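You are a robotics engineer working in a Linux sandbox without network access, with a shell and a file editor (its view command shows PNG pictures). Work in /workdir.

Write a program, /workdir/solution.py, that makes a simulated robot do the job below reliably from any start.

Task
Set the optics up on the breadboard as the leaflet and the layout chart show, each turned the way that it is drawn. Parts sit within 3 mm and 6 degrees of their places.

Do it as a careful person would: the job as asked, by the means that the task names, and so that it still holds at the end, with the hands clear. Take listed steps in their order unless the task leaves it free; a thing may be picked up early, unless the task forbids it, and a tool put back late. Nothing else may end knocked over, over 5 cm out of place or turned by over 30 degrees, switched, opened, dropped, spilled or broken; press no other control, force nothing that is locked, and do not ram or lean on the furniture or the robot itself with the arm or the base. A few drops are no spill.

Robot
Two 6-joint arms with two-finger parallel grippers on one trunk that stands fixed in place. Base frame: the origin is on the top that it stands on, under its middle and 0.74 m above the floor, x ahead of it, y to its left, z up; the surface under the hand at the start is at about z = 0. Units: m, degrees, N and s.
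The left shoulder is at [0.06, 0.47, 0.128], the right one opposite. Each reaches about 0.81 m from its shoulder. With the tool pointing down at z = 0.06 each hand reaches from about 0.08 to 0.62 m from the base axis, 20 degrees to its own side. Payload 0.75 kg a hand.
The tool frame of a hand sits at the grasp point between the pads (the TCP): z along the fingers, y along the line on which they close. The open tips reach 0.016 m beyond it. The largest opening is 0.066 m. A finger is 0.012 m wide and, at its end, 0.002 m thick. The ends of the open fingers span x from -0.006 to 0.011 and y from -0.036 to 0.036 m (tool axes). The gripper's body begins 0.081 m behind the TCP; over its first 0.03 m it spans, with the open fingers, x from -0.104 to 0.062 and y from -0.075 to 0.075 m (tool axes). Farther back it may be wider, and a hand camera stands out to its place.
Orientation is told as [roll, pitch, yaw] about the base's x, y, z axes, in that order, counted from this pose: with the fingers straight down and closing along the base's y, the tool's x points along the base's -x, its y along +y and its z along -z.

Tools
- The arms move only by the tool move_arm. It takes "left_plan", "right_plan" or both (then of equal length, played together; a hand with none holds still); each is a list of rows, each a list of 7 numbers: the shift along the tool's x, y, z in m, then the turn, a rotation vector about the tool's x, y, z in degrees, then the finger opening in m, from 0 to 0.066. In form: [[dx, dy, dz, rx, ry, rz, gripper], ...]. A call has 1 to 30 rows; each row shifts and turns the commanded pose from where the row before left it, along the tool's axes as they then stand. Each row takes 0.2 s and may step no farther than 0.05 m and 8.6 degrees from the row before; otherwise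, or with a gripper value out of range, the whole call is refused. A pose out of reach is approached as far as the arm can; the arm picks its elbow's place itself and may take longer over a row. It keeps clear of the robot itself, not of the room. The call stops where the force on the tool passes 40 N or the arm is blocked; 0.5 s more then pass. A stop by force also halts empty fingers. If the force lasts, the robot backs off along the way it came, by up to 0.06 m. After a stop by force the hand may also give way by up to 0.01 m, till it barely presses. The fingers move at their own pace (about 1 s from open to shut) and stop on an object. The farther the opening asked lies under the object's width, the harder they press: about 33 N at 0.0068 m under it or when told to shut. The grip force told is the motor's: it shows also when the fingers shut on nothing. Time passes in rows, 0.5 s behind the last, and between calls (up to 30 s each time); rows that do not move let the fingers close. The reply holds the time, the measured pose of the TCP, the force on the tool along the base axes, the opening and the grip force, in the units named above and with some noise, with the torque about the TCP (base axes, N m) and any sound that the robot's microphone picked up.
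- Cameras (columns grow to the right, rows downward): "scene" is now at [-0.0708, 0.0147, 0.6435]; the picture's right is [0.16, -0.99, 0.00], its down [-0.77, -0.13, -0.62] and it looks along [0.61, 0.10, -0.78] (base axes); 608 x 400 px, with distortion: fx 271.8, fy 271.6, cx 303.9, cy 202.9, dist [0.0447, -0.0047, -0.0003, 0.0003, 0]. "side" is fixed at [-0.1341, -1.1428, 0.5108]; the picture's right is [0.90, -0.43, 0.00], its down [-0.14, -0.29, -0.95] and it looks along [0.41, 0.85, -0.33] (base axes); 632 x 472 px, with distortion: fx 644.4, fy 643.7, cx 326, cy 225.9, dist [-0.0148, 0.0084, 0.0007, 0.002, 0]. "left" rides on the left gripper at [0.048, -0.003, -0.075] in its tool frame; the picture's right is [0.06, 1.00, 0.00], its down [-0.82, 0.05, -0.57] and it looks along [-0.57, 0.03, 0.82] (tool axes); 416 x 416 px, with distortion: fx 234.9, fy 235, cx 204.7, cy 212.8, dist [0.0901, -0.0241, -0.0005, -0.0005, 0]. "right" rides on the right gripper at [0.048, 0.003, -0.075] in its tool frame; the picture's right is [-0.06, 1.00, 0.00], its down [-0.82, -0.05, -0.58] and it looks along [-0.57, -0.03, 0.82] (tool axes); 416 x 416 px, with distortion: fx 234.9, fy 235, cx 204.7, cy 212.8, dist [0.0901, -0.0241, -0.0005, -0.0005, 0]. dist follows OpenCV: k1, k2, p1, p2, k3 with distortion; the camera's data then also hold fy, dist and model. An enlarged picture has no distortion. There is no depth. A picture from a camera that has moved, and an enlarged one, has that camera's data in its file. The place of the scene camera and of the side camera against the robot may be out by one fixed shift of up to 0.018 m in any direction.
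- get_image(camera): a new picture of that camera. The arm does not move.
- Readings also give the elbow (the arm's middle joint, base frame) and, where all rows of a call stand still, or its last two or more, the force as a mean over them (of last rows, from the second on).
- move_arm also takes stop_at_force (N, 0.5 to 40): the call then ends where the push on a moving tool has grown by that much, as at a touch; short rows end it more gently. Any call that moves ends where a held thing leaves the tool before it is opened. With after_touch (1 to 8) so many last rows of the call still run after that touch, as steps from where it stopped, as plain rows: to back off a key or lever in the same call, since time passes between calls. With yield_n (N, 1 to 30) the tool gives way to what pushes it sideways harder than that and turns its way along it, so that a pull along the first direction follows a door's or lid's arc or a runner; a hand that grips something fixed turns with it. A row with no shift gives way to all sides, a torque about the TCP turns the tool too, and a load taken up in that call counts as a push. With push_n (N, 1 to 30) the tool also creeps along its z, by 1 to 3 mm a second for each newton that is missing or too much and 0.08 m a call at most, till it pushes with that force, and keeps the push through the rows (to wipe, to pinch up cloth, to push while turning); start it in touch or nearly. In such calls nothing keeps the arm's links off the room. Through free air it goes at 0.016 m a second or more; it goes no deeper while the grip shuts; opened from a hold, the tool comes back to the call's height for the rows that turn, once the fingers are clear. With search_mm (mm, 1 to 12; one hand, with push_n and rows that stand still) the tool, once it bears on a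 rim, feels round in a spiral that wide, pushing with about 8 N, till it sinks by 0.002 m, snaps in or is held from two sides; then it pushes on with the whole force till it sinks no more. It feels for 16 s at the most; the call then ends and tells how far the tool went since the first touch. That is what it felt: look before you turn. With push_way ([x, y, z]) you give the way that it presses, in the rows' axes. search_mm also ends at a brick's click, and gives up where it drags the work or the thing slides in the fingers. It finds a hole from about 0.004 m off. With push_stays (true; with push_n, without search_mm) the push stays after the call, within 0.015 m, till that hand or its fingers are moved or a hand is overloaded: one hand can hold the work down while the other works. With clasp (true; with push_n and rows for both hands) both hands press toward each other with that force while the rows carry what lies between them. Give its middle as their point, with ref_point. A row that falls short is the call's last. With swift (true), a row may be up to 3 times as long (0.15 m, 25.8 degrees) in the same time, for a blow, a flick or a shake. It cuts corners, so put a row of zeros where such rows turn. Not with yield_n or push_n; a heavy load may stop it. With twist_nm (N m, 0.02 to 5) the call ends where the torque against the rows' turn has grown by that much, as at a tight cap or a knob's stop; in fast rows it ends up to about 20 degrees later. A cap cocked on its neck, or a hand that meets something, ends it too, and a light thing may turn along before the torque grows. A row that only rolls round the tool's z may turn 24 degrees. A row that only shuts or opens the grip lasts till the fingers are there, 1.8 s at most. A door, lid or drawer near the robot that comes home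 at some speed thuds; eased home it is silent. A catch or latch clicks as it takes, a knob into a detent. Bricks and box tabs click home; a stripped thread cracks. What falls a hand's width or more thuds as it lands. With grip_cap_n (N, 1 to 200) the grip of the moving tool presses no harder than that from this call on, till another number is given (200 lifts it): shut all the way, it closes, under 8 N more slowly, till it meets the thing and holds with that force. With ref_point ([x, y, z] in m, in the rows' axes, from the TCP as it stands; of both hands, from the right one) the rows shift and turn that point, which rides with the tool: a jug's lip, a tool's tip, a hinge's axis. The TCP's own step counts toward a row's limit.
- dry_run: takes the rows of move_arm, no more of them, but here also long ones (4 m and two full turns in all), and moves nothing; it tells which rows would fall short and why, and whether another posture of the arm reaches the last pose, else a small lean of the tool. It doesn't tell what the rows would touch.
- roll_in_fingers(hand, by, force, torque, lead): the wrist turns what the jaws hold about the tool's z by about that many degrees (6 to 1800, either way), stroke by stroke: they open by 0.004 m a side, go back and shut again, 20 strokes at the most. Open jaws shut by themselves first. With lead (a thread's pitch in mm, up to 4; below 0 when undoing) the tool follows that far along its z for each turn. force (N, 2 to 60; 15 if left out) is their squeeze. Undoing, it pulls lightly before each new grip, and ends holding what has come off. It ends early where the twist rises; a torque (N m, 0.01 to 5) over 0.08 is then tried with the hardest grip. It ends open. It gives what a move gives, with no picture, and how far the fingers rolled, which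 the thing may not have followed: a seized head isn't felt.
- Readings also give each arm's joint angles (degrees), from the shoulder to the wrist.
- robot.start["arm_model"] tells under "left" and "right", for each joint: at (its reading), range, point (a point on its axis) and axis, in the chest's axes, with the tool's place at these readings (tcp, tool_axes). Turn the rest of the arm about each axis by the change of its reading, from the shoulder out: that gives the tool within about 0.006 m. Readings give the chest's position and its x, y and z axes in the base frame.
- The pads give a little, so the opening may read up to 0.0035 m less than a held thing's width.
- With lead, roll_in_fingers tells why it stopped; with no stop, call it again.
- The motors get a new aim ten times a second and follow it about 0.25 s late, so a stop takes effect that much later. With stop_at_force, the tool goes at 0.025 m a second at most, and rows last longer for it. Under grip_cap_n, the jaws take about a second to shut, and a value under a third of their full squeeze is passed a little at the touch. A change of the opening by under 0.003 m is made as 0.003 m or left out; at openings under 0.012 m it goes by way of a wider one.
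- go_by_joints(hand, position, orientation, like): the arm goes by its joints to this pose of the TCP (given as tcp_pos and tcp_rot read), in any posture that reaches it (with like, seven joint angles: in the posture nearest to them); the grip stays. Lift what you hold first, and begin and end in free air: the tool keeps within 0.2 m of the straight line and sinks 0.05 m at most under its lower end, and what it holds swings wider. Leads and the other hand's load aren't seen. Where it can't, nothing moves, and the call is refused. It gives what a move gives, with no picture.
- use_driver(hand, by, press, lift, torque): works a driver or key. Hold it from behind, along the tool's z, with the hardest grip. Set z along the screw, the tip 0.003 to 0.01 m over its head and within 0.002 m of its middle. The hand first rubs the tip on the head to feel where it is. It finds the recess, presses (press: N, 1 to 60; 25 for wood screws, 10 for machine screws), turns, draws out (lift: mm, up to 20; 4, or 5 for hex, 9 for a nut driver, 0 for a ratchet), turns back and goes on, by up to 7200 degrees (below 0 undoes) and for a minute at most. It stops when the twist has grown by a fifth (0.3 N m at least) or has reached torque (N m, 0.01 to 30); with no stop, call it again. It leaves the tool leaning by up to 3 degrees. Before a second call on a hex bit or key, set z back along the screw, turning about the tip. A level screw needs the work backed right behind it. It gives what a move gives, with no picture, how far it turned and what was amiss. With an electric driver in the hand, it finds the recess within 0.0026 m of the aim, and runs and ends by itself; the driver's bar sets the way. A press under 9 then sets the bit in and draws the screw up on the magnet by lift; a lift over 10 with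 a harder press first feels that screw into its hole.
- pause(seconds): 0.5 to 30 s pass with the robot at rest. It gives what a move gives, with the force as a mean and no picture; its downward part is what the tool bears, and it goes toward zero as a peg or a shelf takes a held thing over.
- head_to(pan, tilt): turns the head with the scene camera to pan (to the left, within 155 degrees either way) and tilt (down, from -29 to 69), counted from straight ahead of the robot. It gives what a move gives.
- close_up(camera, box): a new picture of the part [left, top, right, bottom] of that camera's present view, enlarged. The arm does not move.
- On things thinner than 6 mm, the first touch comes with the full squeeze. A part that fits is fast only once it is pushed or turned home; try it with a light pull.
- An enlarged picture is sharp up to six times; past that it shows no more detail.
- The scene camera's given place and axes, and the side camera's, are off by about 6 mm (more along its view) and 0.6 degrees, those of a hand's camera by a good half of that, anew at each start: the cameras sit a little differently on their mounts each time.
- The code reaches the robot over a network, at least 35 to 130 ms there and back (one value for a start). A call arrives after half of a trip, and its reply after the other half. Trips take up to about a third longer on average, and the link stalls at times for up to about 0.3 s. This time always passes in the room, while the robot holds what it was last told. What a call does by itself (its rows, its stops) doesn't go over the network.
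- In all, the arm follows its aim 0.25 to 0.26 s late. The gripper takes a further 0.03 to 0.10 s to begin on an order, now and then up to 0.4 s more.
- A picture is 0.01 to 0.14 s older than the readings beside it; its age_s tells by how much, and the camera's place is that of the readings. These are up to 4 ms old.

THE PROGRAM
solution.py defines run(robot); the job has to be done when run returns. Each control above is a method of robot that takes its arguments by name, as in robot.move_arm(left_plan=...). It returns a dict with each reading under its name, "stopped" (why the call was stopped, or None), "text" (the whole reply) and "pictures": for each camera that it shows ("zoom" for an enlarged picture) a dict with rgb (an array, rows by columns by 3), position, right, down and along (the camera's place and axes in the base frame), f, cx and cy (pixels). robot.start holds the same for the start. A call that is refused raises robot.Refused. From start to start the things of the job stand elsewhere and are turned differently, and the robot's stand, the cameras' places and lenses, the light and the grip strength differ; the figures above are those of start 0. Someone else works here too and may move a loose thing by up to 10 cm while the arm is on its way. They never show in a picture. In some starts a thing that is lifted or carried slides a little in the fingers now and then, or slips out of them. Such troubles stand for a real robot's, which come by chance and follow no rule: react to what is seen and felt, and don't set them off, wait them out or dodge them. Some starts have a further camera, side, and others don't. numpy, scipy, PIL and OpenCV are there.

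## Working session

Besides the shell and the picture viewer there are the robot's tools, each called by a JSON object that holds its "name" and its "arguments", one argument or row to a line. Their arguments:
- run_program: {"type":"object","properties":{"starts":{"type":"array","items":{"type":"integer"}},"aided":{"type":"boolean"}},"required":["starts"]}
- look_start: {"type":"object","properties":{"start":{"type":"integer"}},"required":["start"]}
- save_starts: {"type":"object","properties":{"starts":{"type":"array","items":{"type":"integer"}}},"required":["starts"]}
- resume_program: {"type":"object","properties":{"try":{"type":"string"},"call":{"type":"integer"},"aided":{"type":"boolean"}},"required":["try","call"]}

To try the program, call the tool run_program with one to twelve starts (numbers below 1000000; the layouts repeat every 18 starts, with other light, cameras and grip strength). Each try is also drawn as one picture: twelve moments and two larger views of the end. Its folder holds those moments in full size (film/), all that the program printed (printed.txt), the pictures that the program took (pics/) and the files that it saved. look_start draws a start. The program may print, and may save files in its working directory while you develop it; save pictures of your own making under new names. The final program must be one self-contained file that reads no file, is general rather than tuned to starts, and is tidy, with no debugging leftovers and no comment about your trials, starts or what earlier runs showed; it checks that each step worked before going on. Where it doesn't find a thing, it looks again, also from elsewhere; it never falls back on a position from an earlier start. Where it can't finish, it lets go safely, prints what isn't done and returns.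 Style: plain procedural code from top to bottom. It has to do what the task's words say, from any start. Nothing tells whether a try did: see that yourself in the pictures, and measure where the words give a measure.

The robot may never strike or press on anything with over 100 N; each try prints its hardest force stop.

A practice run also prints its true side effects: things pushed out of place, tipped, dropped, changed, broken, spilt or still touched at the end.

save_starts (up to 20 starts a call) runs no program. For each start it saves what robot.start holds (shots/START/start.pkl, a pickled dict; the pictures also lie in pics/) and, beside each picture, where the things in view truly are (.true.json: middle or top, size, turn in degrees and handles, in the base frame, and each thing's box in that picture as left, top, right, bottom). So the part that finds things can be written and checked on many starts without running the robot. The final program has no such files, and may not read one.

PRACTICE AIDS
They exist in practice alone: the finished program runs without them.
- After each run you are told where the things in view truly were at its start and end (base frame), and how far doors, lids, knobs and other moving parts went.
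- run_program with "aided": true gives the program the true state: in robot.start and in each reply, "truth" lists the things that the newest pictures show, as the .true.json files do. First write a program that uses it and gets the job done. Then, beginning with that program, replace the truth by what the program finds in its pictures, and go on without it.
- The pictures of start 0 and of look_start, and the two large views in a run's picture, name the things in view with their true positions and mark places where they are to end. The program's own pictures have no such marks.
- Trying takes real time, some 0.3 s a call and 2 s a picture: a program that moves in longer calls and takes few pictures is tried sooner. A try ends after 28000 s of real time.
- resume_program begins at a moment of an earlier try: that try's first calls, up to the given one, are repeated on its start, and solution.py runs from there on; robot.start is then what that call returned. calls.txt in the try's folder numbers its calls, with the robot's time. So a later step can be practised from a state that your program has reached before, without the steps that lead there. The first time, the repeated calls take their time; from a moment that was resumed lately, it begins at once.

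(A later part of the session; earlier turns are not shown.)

```bash
cd /workdir; cat lab/p1.py; cat lab/data.py; ls lab shots | head -80; cat lab/m.py
```

```text
from data import *
from i_plan import *
def setup(s):
    D,rig=load(s);M=from_above(D['tiles'],(-.45,-.8),(.5,.8),1600);G=pickle.load(open(f'gt{s}.pkl','rb'));find_easels(rig,M)
    rig['parts']=[body(k,T,views=[]) for k,T,q in G];return rig
def main(s):
    rig=setup(s);out=[];t0=time.time()
    for goal in GOALS:
        log=[]
        for n in range(8):
            if any(in_place(p,goal) for p in rig['parts']): break
            t=time.time();m=min((plan(rig,p,goal) for p in rig['parts'] if p['kind']==goal['kind'] and not installed(p)),key=lambda m:m['cost'])
            if m['cost']==np.inf: log.append('FAIL');break
            for d in range(3):
                if m.get('blocker'): log.append('blk:'+m['blocker']['kind'][:4]);m=plan(rig,m['blocker'],None)
            if m['cost']==np.inf: log.append('FAILb');break
            a=m['part']['T']@m['grasp'];b=m['T']@m['grasp']
            log.append(f"{m['arm']['hand'][0]}{m['cost']:.1f}/{m['moves']} {np.degrees(np.arccos(-a[2,2])):.0f}>{np.degrees(np.arccos(-b[2,2])):.0f}"+(f" {time.time()-t:.0f}s" if time.time()-t>5 else ''));m['part']['T']=m['T']
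        out.append(goal['kind'][:4]+' '+','.join(log))
    print(s,round(time.time()-t0),' | '.join(out),flush=True)
if __name__=='__main__':
    for s in sys.argv[1:]: main(int(s))
import sys,time,pickle,glob,json; sys.path.insert(0,'/workdir/src')
from f_calibrate import *
np.set_printoptions(linewidth=200,suppress=True,precision=2)
NAMES={'fibre collimator':'fibre collimator','half-wave plate':'half-wave plate','brass iris':'iris','silver mirror':'mirror','quarter-wave plate':'quarter-wave plate','focusing lens':'lens','red photodiode':'photodiode','beam dump':'beam dump','optical isolator':'isolator','splitter cube':'splitter cube','vapour cell':'vapour cell','magnetic shield':'shield','filter block':'filter'}
def load(s):
    D=pickle.load(open(glob.glob(f'/workdir/runs/01[123]_start{s}/D.pkl')[0],'rb'))
    for v in D['cal']+[v for t,vs in D['looks'] for v in vs]: v['screens']=fingers_at(v['tool'],v['width'])
    rig={'arms':D['arms'],'lens':D['lens'],'scene fix':D['fix'],'parts':[],'white':{},'fixtures':[body('bench',np.eye(4)),body('mast',D['base'])]+[body('arm base',a['given base']@shift(z=-.128)) for a in D['arms'].values()]}
    return D,rig
def save(name,img): cv2.imwrite('/tmp/'+name+'.png',np.ascontiguousarray(img[...,::-1]))
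def draw(view,thing,others=(),colour=(0,255,0),img=None,scale=1):
    if img is None: img=cv2.resize(view['rgb'],None,fx=scale,fy=scale,interpolation=cv2.INTER_CUBIC)
    k=visible_edges(thing,view,list(others));uv=(project(view,carry(thing['T'],thing['model']['edges']['at'][k]))+.5)*scale-.5
    for u,v in np.round(uv).astype(int): img[v:v+1,u:u+1]=colour
    return img
def sheet(imgs,cols,size):
    imgs=[cv2.resize(i,size,interpolation=cv2.INTER_AREA) for i in imgs];imgs+=[0*imgs[0]]*(-len(imgs)%cols)
    return np.vstack([np.hstack(imgs[i:i+cols]) for i in range(0,len(imgs),cols)])
lab:
__pycache__
data.py
g1.py
g2.py
g3.py
g4.py
gt.py
gt0.pkl
gt1.pkl
gt2.pkl
gt3.pkl
gt4.pkl
gt5.pkl
gt6.pkl
gt7.pkl
gt8.pkl
gt9.pkl
harness.py
l.sh
m.py
p1.py
s1.py
s2.py
s3.py
s4.py
s5.py
wrapper.py

shots:
0
1
10
11
12
13
14
15
16
17
2
3
4
5
6
7
8
9
import sys,glob,cv2,numpy as np
# m.py run cols size names...
run,cols,size=sys.argv[1],int(sys.argv[2]),int(sys.argv[3]);imgs=[]
d=glob.glob(f'/workdir/runs/{run}*')[0]
for n in sys.argv[4:]:
    for f in sorted(glob.glob(f'{d}/dbg/{n.zfill(4) if n.isdigit() else n}*.jpg')):
        i=cv2.resize(cv2.imread(f),(size,size),interpolation=cv2.INTER_AREA);cv2.putText(i,f.split('/')[-1][:-4],(3,12),0,.45,(0,255,255),1);imgs.append(i)
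imgs+=[0*imgs[0]]*(-len(imgs)%cols)
cv2.imwrite('/tmp/m.png',np.vstack([np.hstack(imgs[i:i+cols]) for i in range(0,len(imgs),cols)]))
```

```bash
cd /workdir; grep -v "TEXT\|sink\|glide\|grip \|bench " runs/017_start7/log.txt | tr -s ' ' | cut -c1-160 | head -120
```

```text
[78 54s] exam photodiode share 0.55 score 145 [152.3 29.5 46.4 1. 1. 229.7]
[81 56s] exam iris share 0.55 score 191 [178.3 -87. 45.5 1. 1. 203.6]
[84 58s] exam isolator share 0.67 score 240 [-257.2 -228. 13.5 1. 1. 173.8]
[89 61s] exam fibre collimator share 0.56 score 127 [-175.4 -467.1 38.3 1. 1. 148.1]
[92 63s] exam quarter-wave plate share 0.58 score 128 [-158.5 -191.6 38.3 1. 1. 145. ]
[97 66s] exam splitter cube share 0.83 score 249 [-101.2 484.1 15.5 1. 1. 139.4]
[100 67s] exam half-wave plate share 0.64 score 80 [-153.1 245.8 40.8 1. 1. 115.9]
[105 69s] exam filter share 0.69 score 176 [ 60.1 -420.2 17. 1. 1. 110.5]
[111 118s] exam beam dump share 0.60 score 231 [ -70. -431.1 37.8 2. 1. 345.8]
[116 120s] exam shield share 0.72 score 126 [126. 434.6 13.4 1. 1. 297.6]
[127 140s] exam mirror share 0.35 score 146 [-113.8 -549.7 18. 3. 0. 266. ]
[138 158s] exam mirror share 0.42 score 206 [-155. 387.4 11.7 3. 0.3 264.8]
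[144 162s] exam lens share 0.48 score 78 [ 23.3 101.1 54.2 2. 1. 167.3]
[156 174s] exam vapour cell share 0.44 score 91 [-231.6 -327.6 13.7 3. 1. 138.8]
[162 182s] exam mirror share 0.51 score 113 [-12.2 11.7 28.3 2. -0.2 53.3]
[168 191s] exam mirror share 0.17 score -16 [-52.8 -10.8 40. 2. -0.1 38.3]
[176 200s] exam mirror share 0.18 score -37 [152.3 27.2 52.5 2. -0.6 34.3]
[185 214s] exam mirror share 0.16 score -24 [ -52.8 -113.4 26.4 2. 0.3 41.3]
[199 231s] exam mirror share 0.25 score 0 [-48.2 -26.6 5.1 3. -0.3 54.2]
[208 242s] exam mirror share 0.16 score -10 [-50.4 57.1 3. 2. -0.4 39. ]
[214 251s] exam mirror share 0.15 score -30 [ -39.9 -100.7 22.8 2. 0.4 31.1]
[223 267s] exam mirror share 0.22 score -8 [102.2 96.3 29. 2. 0.5 59.6]
[232 280s] exam mirror share 0.20 score -37 [-68.4 124.1 29. 2. -0.2 59.7]
[238 288s] exam mirror share 0.19 score -12 [-37.2 127.8 47.1 2. -0.6 54.6]
[247 301s] exam mirror share 0.13 score -27 [-55. -2.7 35. 3. -0.8 52.1]
[262 325s] exam mirror share 0.12 score -57 [ -76.3 -435.9 38.4 2. -0.8 46.4]
[287 363s] exam mirror share 0.34 score 133 [-113.4 -549.3 17.3 3. 0. 230.1]
[301 382s] exam mirror share 0.09 score -118 [-44.5 646.5 20.8 2. -0. 36.9]
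[312 422s] exam mirror share 0.33 score 115 [-113.9 -549.8 17.7 3. 0. 266. ]
[321 435s] exam mirror share 0.36 score 72 [-22.7 -29. 22.5 3. 0.2 49.4]
[321 435s] lost []
[321 435s] SNAP
[326 439s] MOVE iris right cost 2.7/1 w37 tilt 26>26 from [178.4 -87.1 0.9] up1.00 to [100. -40. 20.] up1.00
[329 441s] look iris share 0.48 score 174
[333 443s] settled [ 0. -0.7 0.5 -0.2 -0.1 0.3]
[334 443s] shut -0.0008
[338 445s] CARRY iris right cost 2.2/1 w36 tilt 27>27 from [177.5 -88. -0.6] up1.00 to [100. -40. 20.] up1.00
[353 453s] down [ 0.4 -0.5 0. -0. 0.1 -0.2]
[359 455s] look iris share 0.54 score 188
[359 455s] placed [ 0.5 0.4 0.3 -0.1 0. 0.1]
[359 455s] SNAP
[364 459s] MOVE half-wave plate left cost 2.1/1 w37 tilt 15>15 from [-153.2 245.7 0.5] up1.00 to [100. 30. 20.] up1.00
[367 461s] look half-wave plate share 0.72 score 93
[370 462s] settled [ 0.1 -0.9 -0.8 0. 0.2 0.3]
[371 462s] shut -0.0005
[375 464s] CARRY half-wave plate left cost 2.1/1 w37 tilt 16>16 from [-152.7 245.2 0.3] up1.00 to [100. 30. 20.] up1.00
[392 475s] down [-0.2 0.4 -0.4 -0.2 0.1 -0.3]
[398 477s] look half-wave plate share 0.67 score 66
[398 477s] placed [ 0.3 0.3 0.1 0. -0.1 -0. ]
[398 477s] SNAP
[403 480s] MOVE isolator right cost 4.0/2 w26 tilt 0>0 from [-257.2 -228. 0.5] up1.00 to [-220. -110. 0.] up1.00
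[406 482s] look isolator share 0.67 score 112
[409 483s] settled [ 1.1 -0.2 0.6 -0.3 0.2 -0.1]
[410 484s] shut -0.0006
[414 486s] CARRY isolator right cost 4.0/2 w25 tilt 0>0 from [-258.5 -225.7 0.7] up1.00 to [-220. -110. 0.] up1.00
[426 493s] look isolator share 0.70 score 189
[426 493s] placed [-0.5 -0.4 0.4 0. -0. 0. ]
[426 493s] SNAP
[431 497s] MOVE isolator left cost 2.0/1 w26 tilt 0>0 from [-220.5 -110.4 0.4] up1.00 to [100. 100. 69.6] up1.00
[434 499s] look isolator share 0.69 score 184
[444 503s] settled [ 0.4 1.8 2.5 -0.6 -0.3 0.2]
[445 503s] shut -0.0006
[449 505s] CARRY isolator left cost 2.2/1 w25 tilt 1>1 from [-219.7 -111.7 0.2] up1.00 to [100. 100. 69.6] up1.00
[467 515s] look isolator share 0.68 score 220
[467 515s] placed [-0.2 0.5 1. 0. 0.1 -0. ]
[467 515s] SNAP
[472 518s] MOVE fibre collimator right cost 4.1/2 w34 tilt 15>15 from [-174.5 -467.3 -0.7] up1.00 to [-112. -100. 20.] up1.00
[475 519s] look fibre collimator share 0.81 score 147
[479 520s] settled [ 0.3 -0.2 -1. -0. 0.5 0.2]
[480 520s] shut -0.001
[484 522s] CARRY fibre collimator right cost 4.1/2 w33 tilt 15>15 from [-174.1 -467.3 -0.5] up1.00 to [-112. -100. 20.] up1.00
[495 529s] down [ 0.6 -0.6 0.9 0.1 0.1 0.2]
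[501 530s] look fibre collimator share 0.82 score 149
[501 530s] placed [-0.4 -0. -0.2 -0. 0.1 0. ]
[501 530s] SNAP
[506 533s] MOVE fibre collimator left cost 2.0/1 w34 tilt 0>0 from [-111.6 -100.2 19.8] up1.00 to [100. 170. 20.] up1.00
[509 535s] look fibre collimator share 0.62 score 149
[512 536s] settled [ 0.1 0.7 1.7 0.3 -0.2 0.1]
[513 536s] shut -0.0007
[517 538s] CARRY fibre collimator left cost 2.0/1 w33 tilt 1>1 from [-111.4 -100.9 20.5] up1.00 to [100. 170. 20.] up1.00
[527 543s] down [-0.7 -0.4 -0.1 -0.2 0.1 0. ]
[533 545s] look fibre collimator share 0.54 score 104
[533 545s] placed [0.1 0.8 0.3 0. 0.1 0.1]
[533 545s] SNAP
[538 548s] MOVE lens left cost 2.4/1 w37 tilt 30>30 from [ 23.5 101.2 13.9] up1.00 to [ 0. -100. 20.] up1.00
[541 550s] look lens share 0.59 score 101
[551 553s] settled [0.2 0.7 0.7 0. 0.1 0.1]
[552 553s] shut -0.0005
[556 555s] CARRY lens left cost 2.2/1 w37 tilt 30>30 from [ 23.5 101.9 13.6] up1.00 to [ 0. -100. 20.] up1.00
[572 564s] down [-0.9 -0.8 1.6 -0.1 0.1 0. ]
[578 566s] look lens share 0.78 score 165
[578 566s] placed [-0.5 0.8 0.8 0.1 -0.1 0. ]
[578 566s] SNAP
[583 570s] MOVE photodiode left cost 4.1/2 w30 tilt 15>15 from [151.6 29.5 0.1] up1.00 to [-112. -100. 20.] up1.00
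[586 572s] look photodiode share 0.66 score 122
[590 573s] settled [ 0.4 -0. -0.5 0. 0. -0. ]
[591 573s] shut -0.001
[595 575s] CARRY photodiode left cost 4.0/2 w29 tilt 15>15 from [151.5 29.6 -0.3] up1.00 to [-112. -100. 20.] up1.00
[652 596s] down [ 0.7 0.4 0.1 0.1 -0.1 0. ]
[658 598s] look photodiode share 0.62 score 113
[658 598s] placed [ 0.7 -0.5 0.2 -0. -0.1 0. ]
[658 598s] SNAP
[663 602s] MOVE photodiode right cost 2.0/1 w30 tilt 0>0 from [-111.3 -100.5 20.2] up1.00 to [ 52. -100. 20.] up1.00
[666 604s] look photodiode share 0.70 score 127
[669 605s] settled [ 1. 0.7 -1.5 -0. 0.1 -0.1]
[670 605s] shut -0.001
[674 607s] CARRY photodiode right cost 2.0/1 w29 tilt 0>0 from [-111.6 -99.8 20.4] up1.00 to [ 52. -100. 20.] up1.00
[690 614s] down [-0.9 0.3 0.2 0.3 -0.1 -0.1]
[696 616s] look photodiode share 0.76 score 169
[696 616s] placed [ 0.9 0.2 -0.6 0.1 0. -0. ]
[696 616s] SNAP
[701 621s] MOVE mirror left cost 4.9/2 w38 tilt 30>45 from [-152.1 346.5 4.2] up0.34 to [-112. -100. 20.] up1.00
[704 625s] look mirror share 0.37 score 180
[721 629s] settled [ 0.5 -6.7 -49.8 -8.3 7.3 6.3]
[722 629s] shut -0.038
[724 630s] PRINT Trying anew: the left arm was stopped: stopped in row 1 (left hand): the arm was blocked; the commanded pose is now the measured one.
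[725 630s] CARRY mirror left cost 5.2/2 w60 tilt 20>52 from [-152.8 343.5 3.4] up0.32 to [ 100. -170. 20.] up1.00
[742 638s] down [ 0.9 0.2 1.4 -0.9 -0.1 -0.3]
[748 642s] look mirror share 0.31 score 43
[748 642s] placed [-27.2 2. 14.4 27.5 100.3 -25. ]
```

```bash
cd /workdir; python lab/m.py 017_start7 3 416 127 138 162 321 704 748
```

```text
(no output)
```

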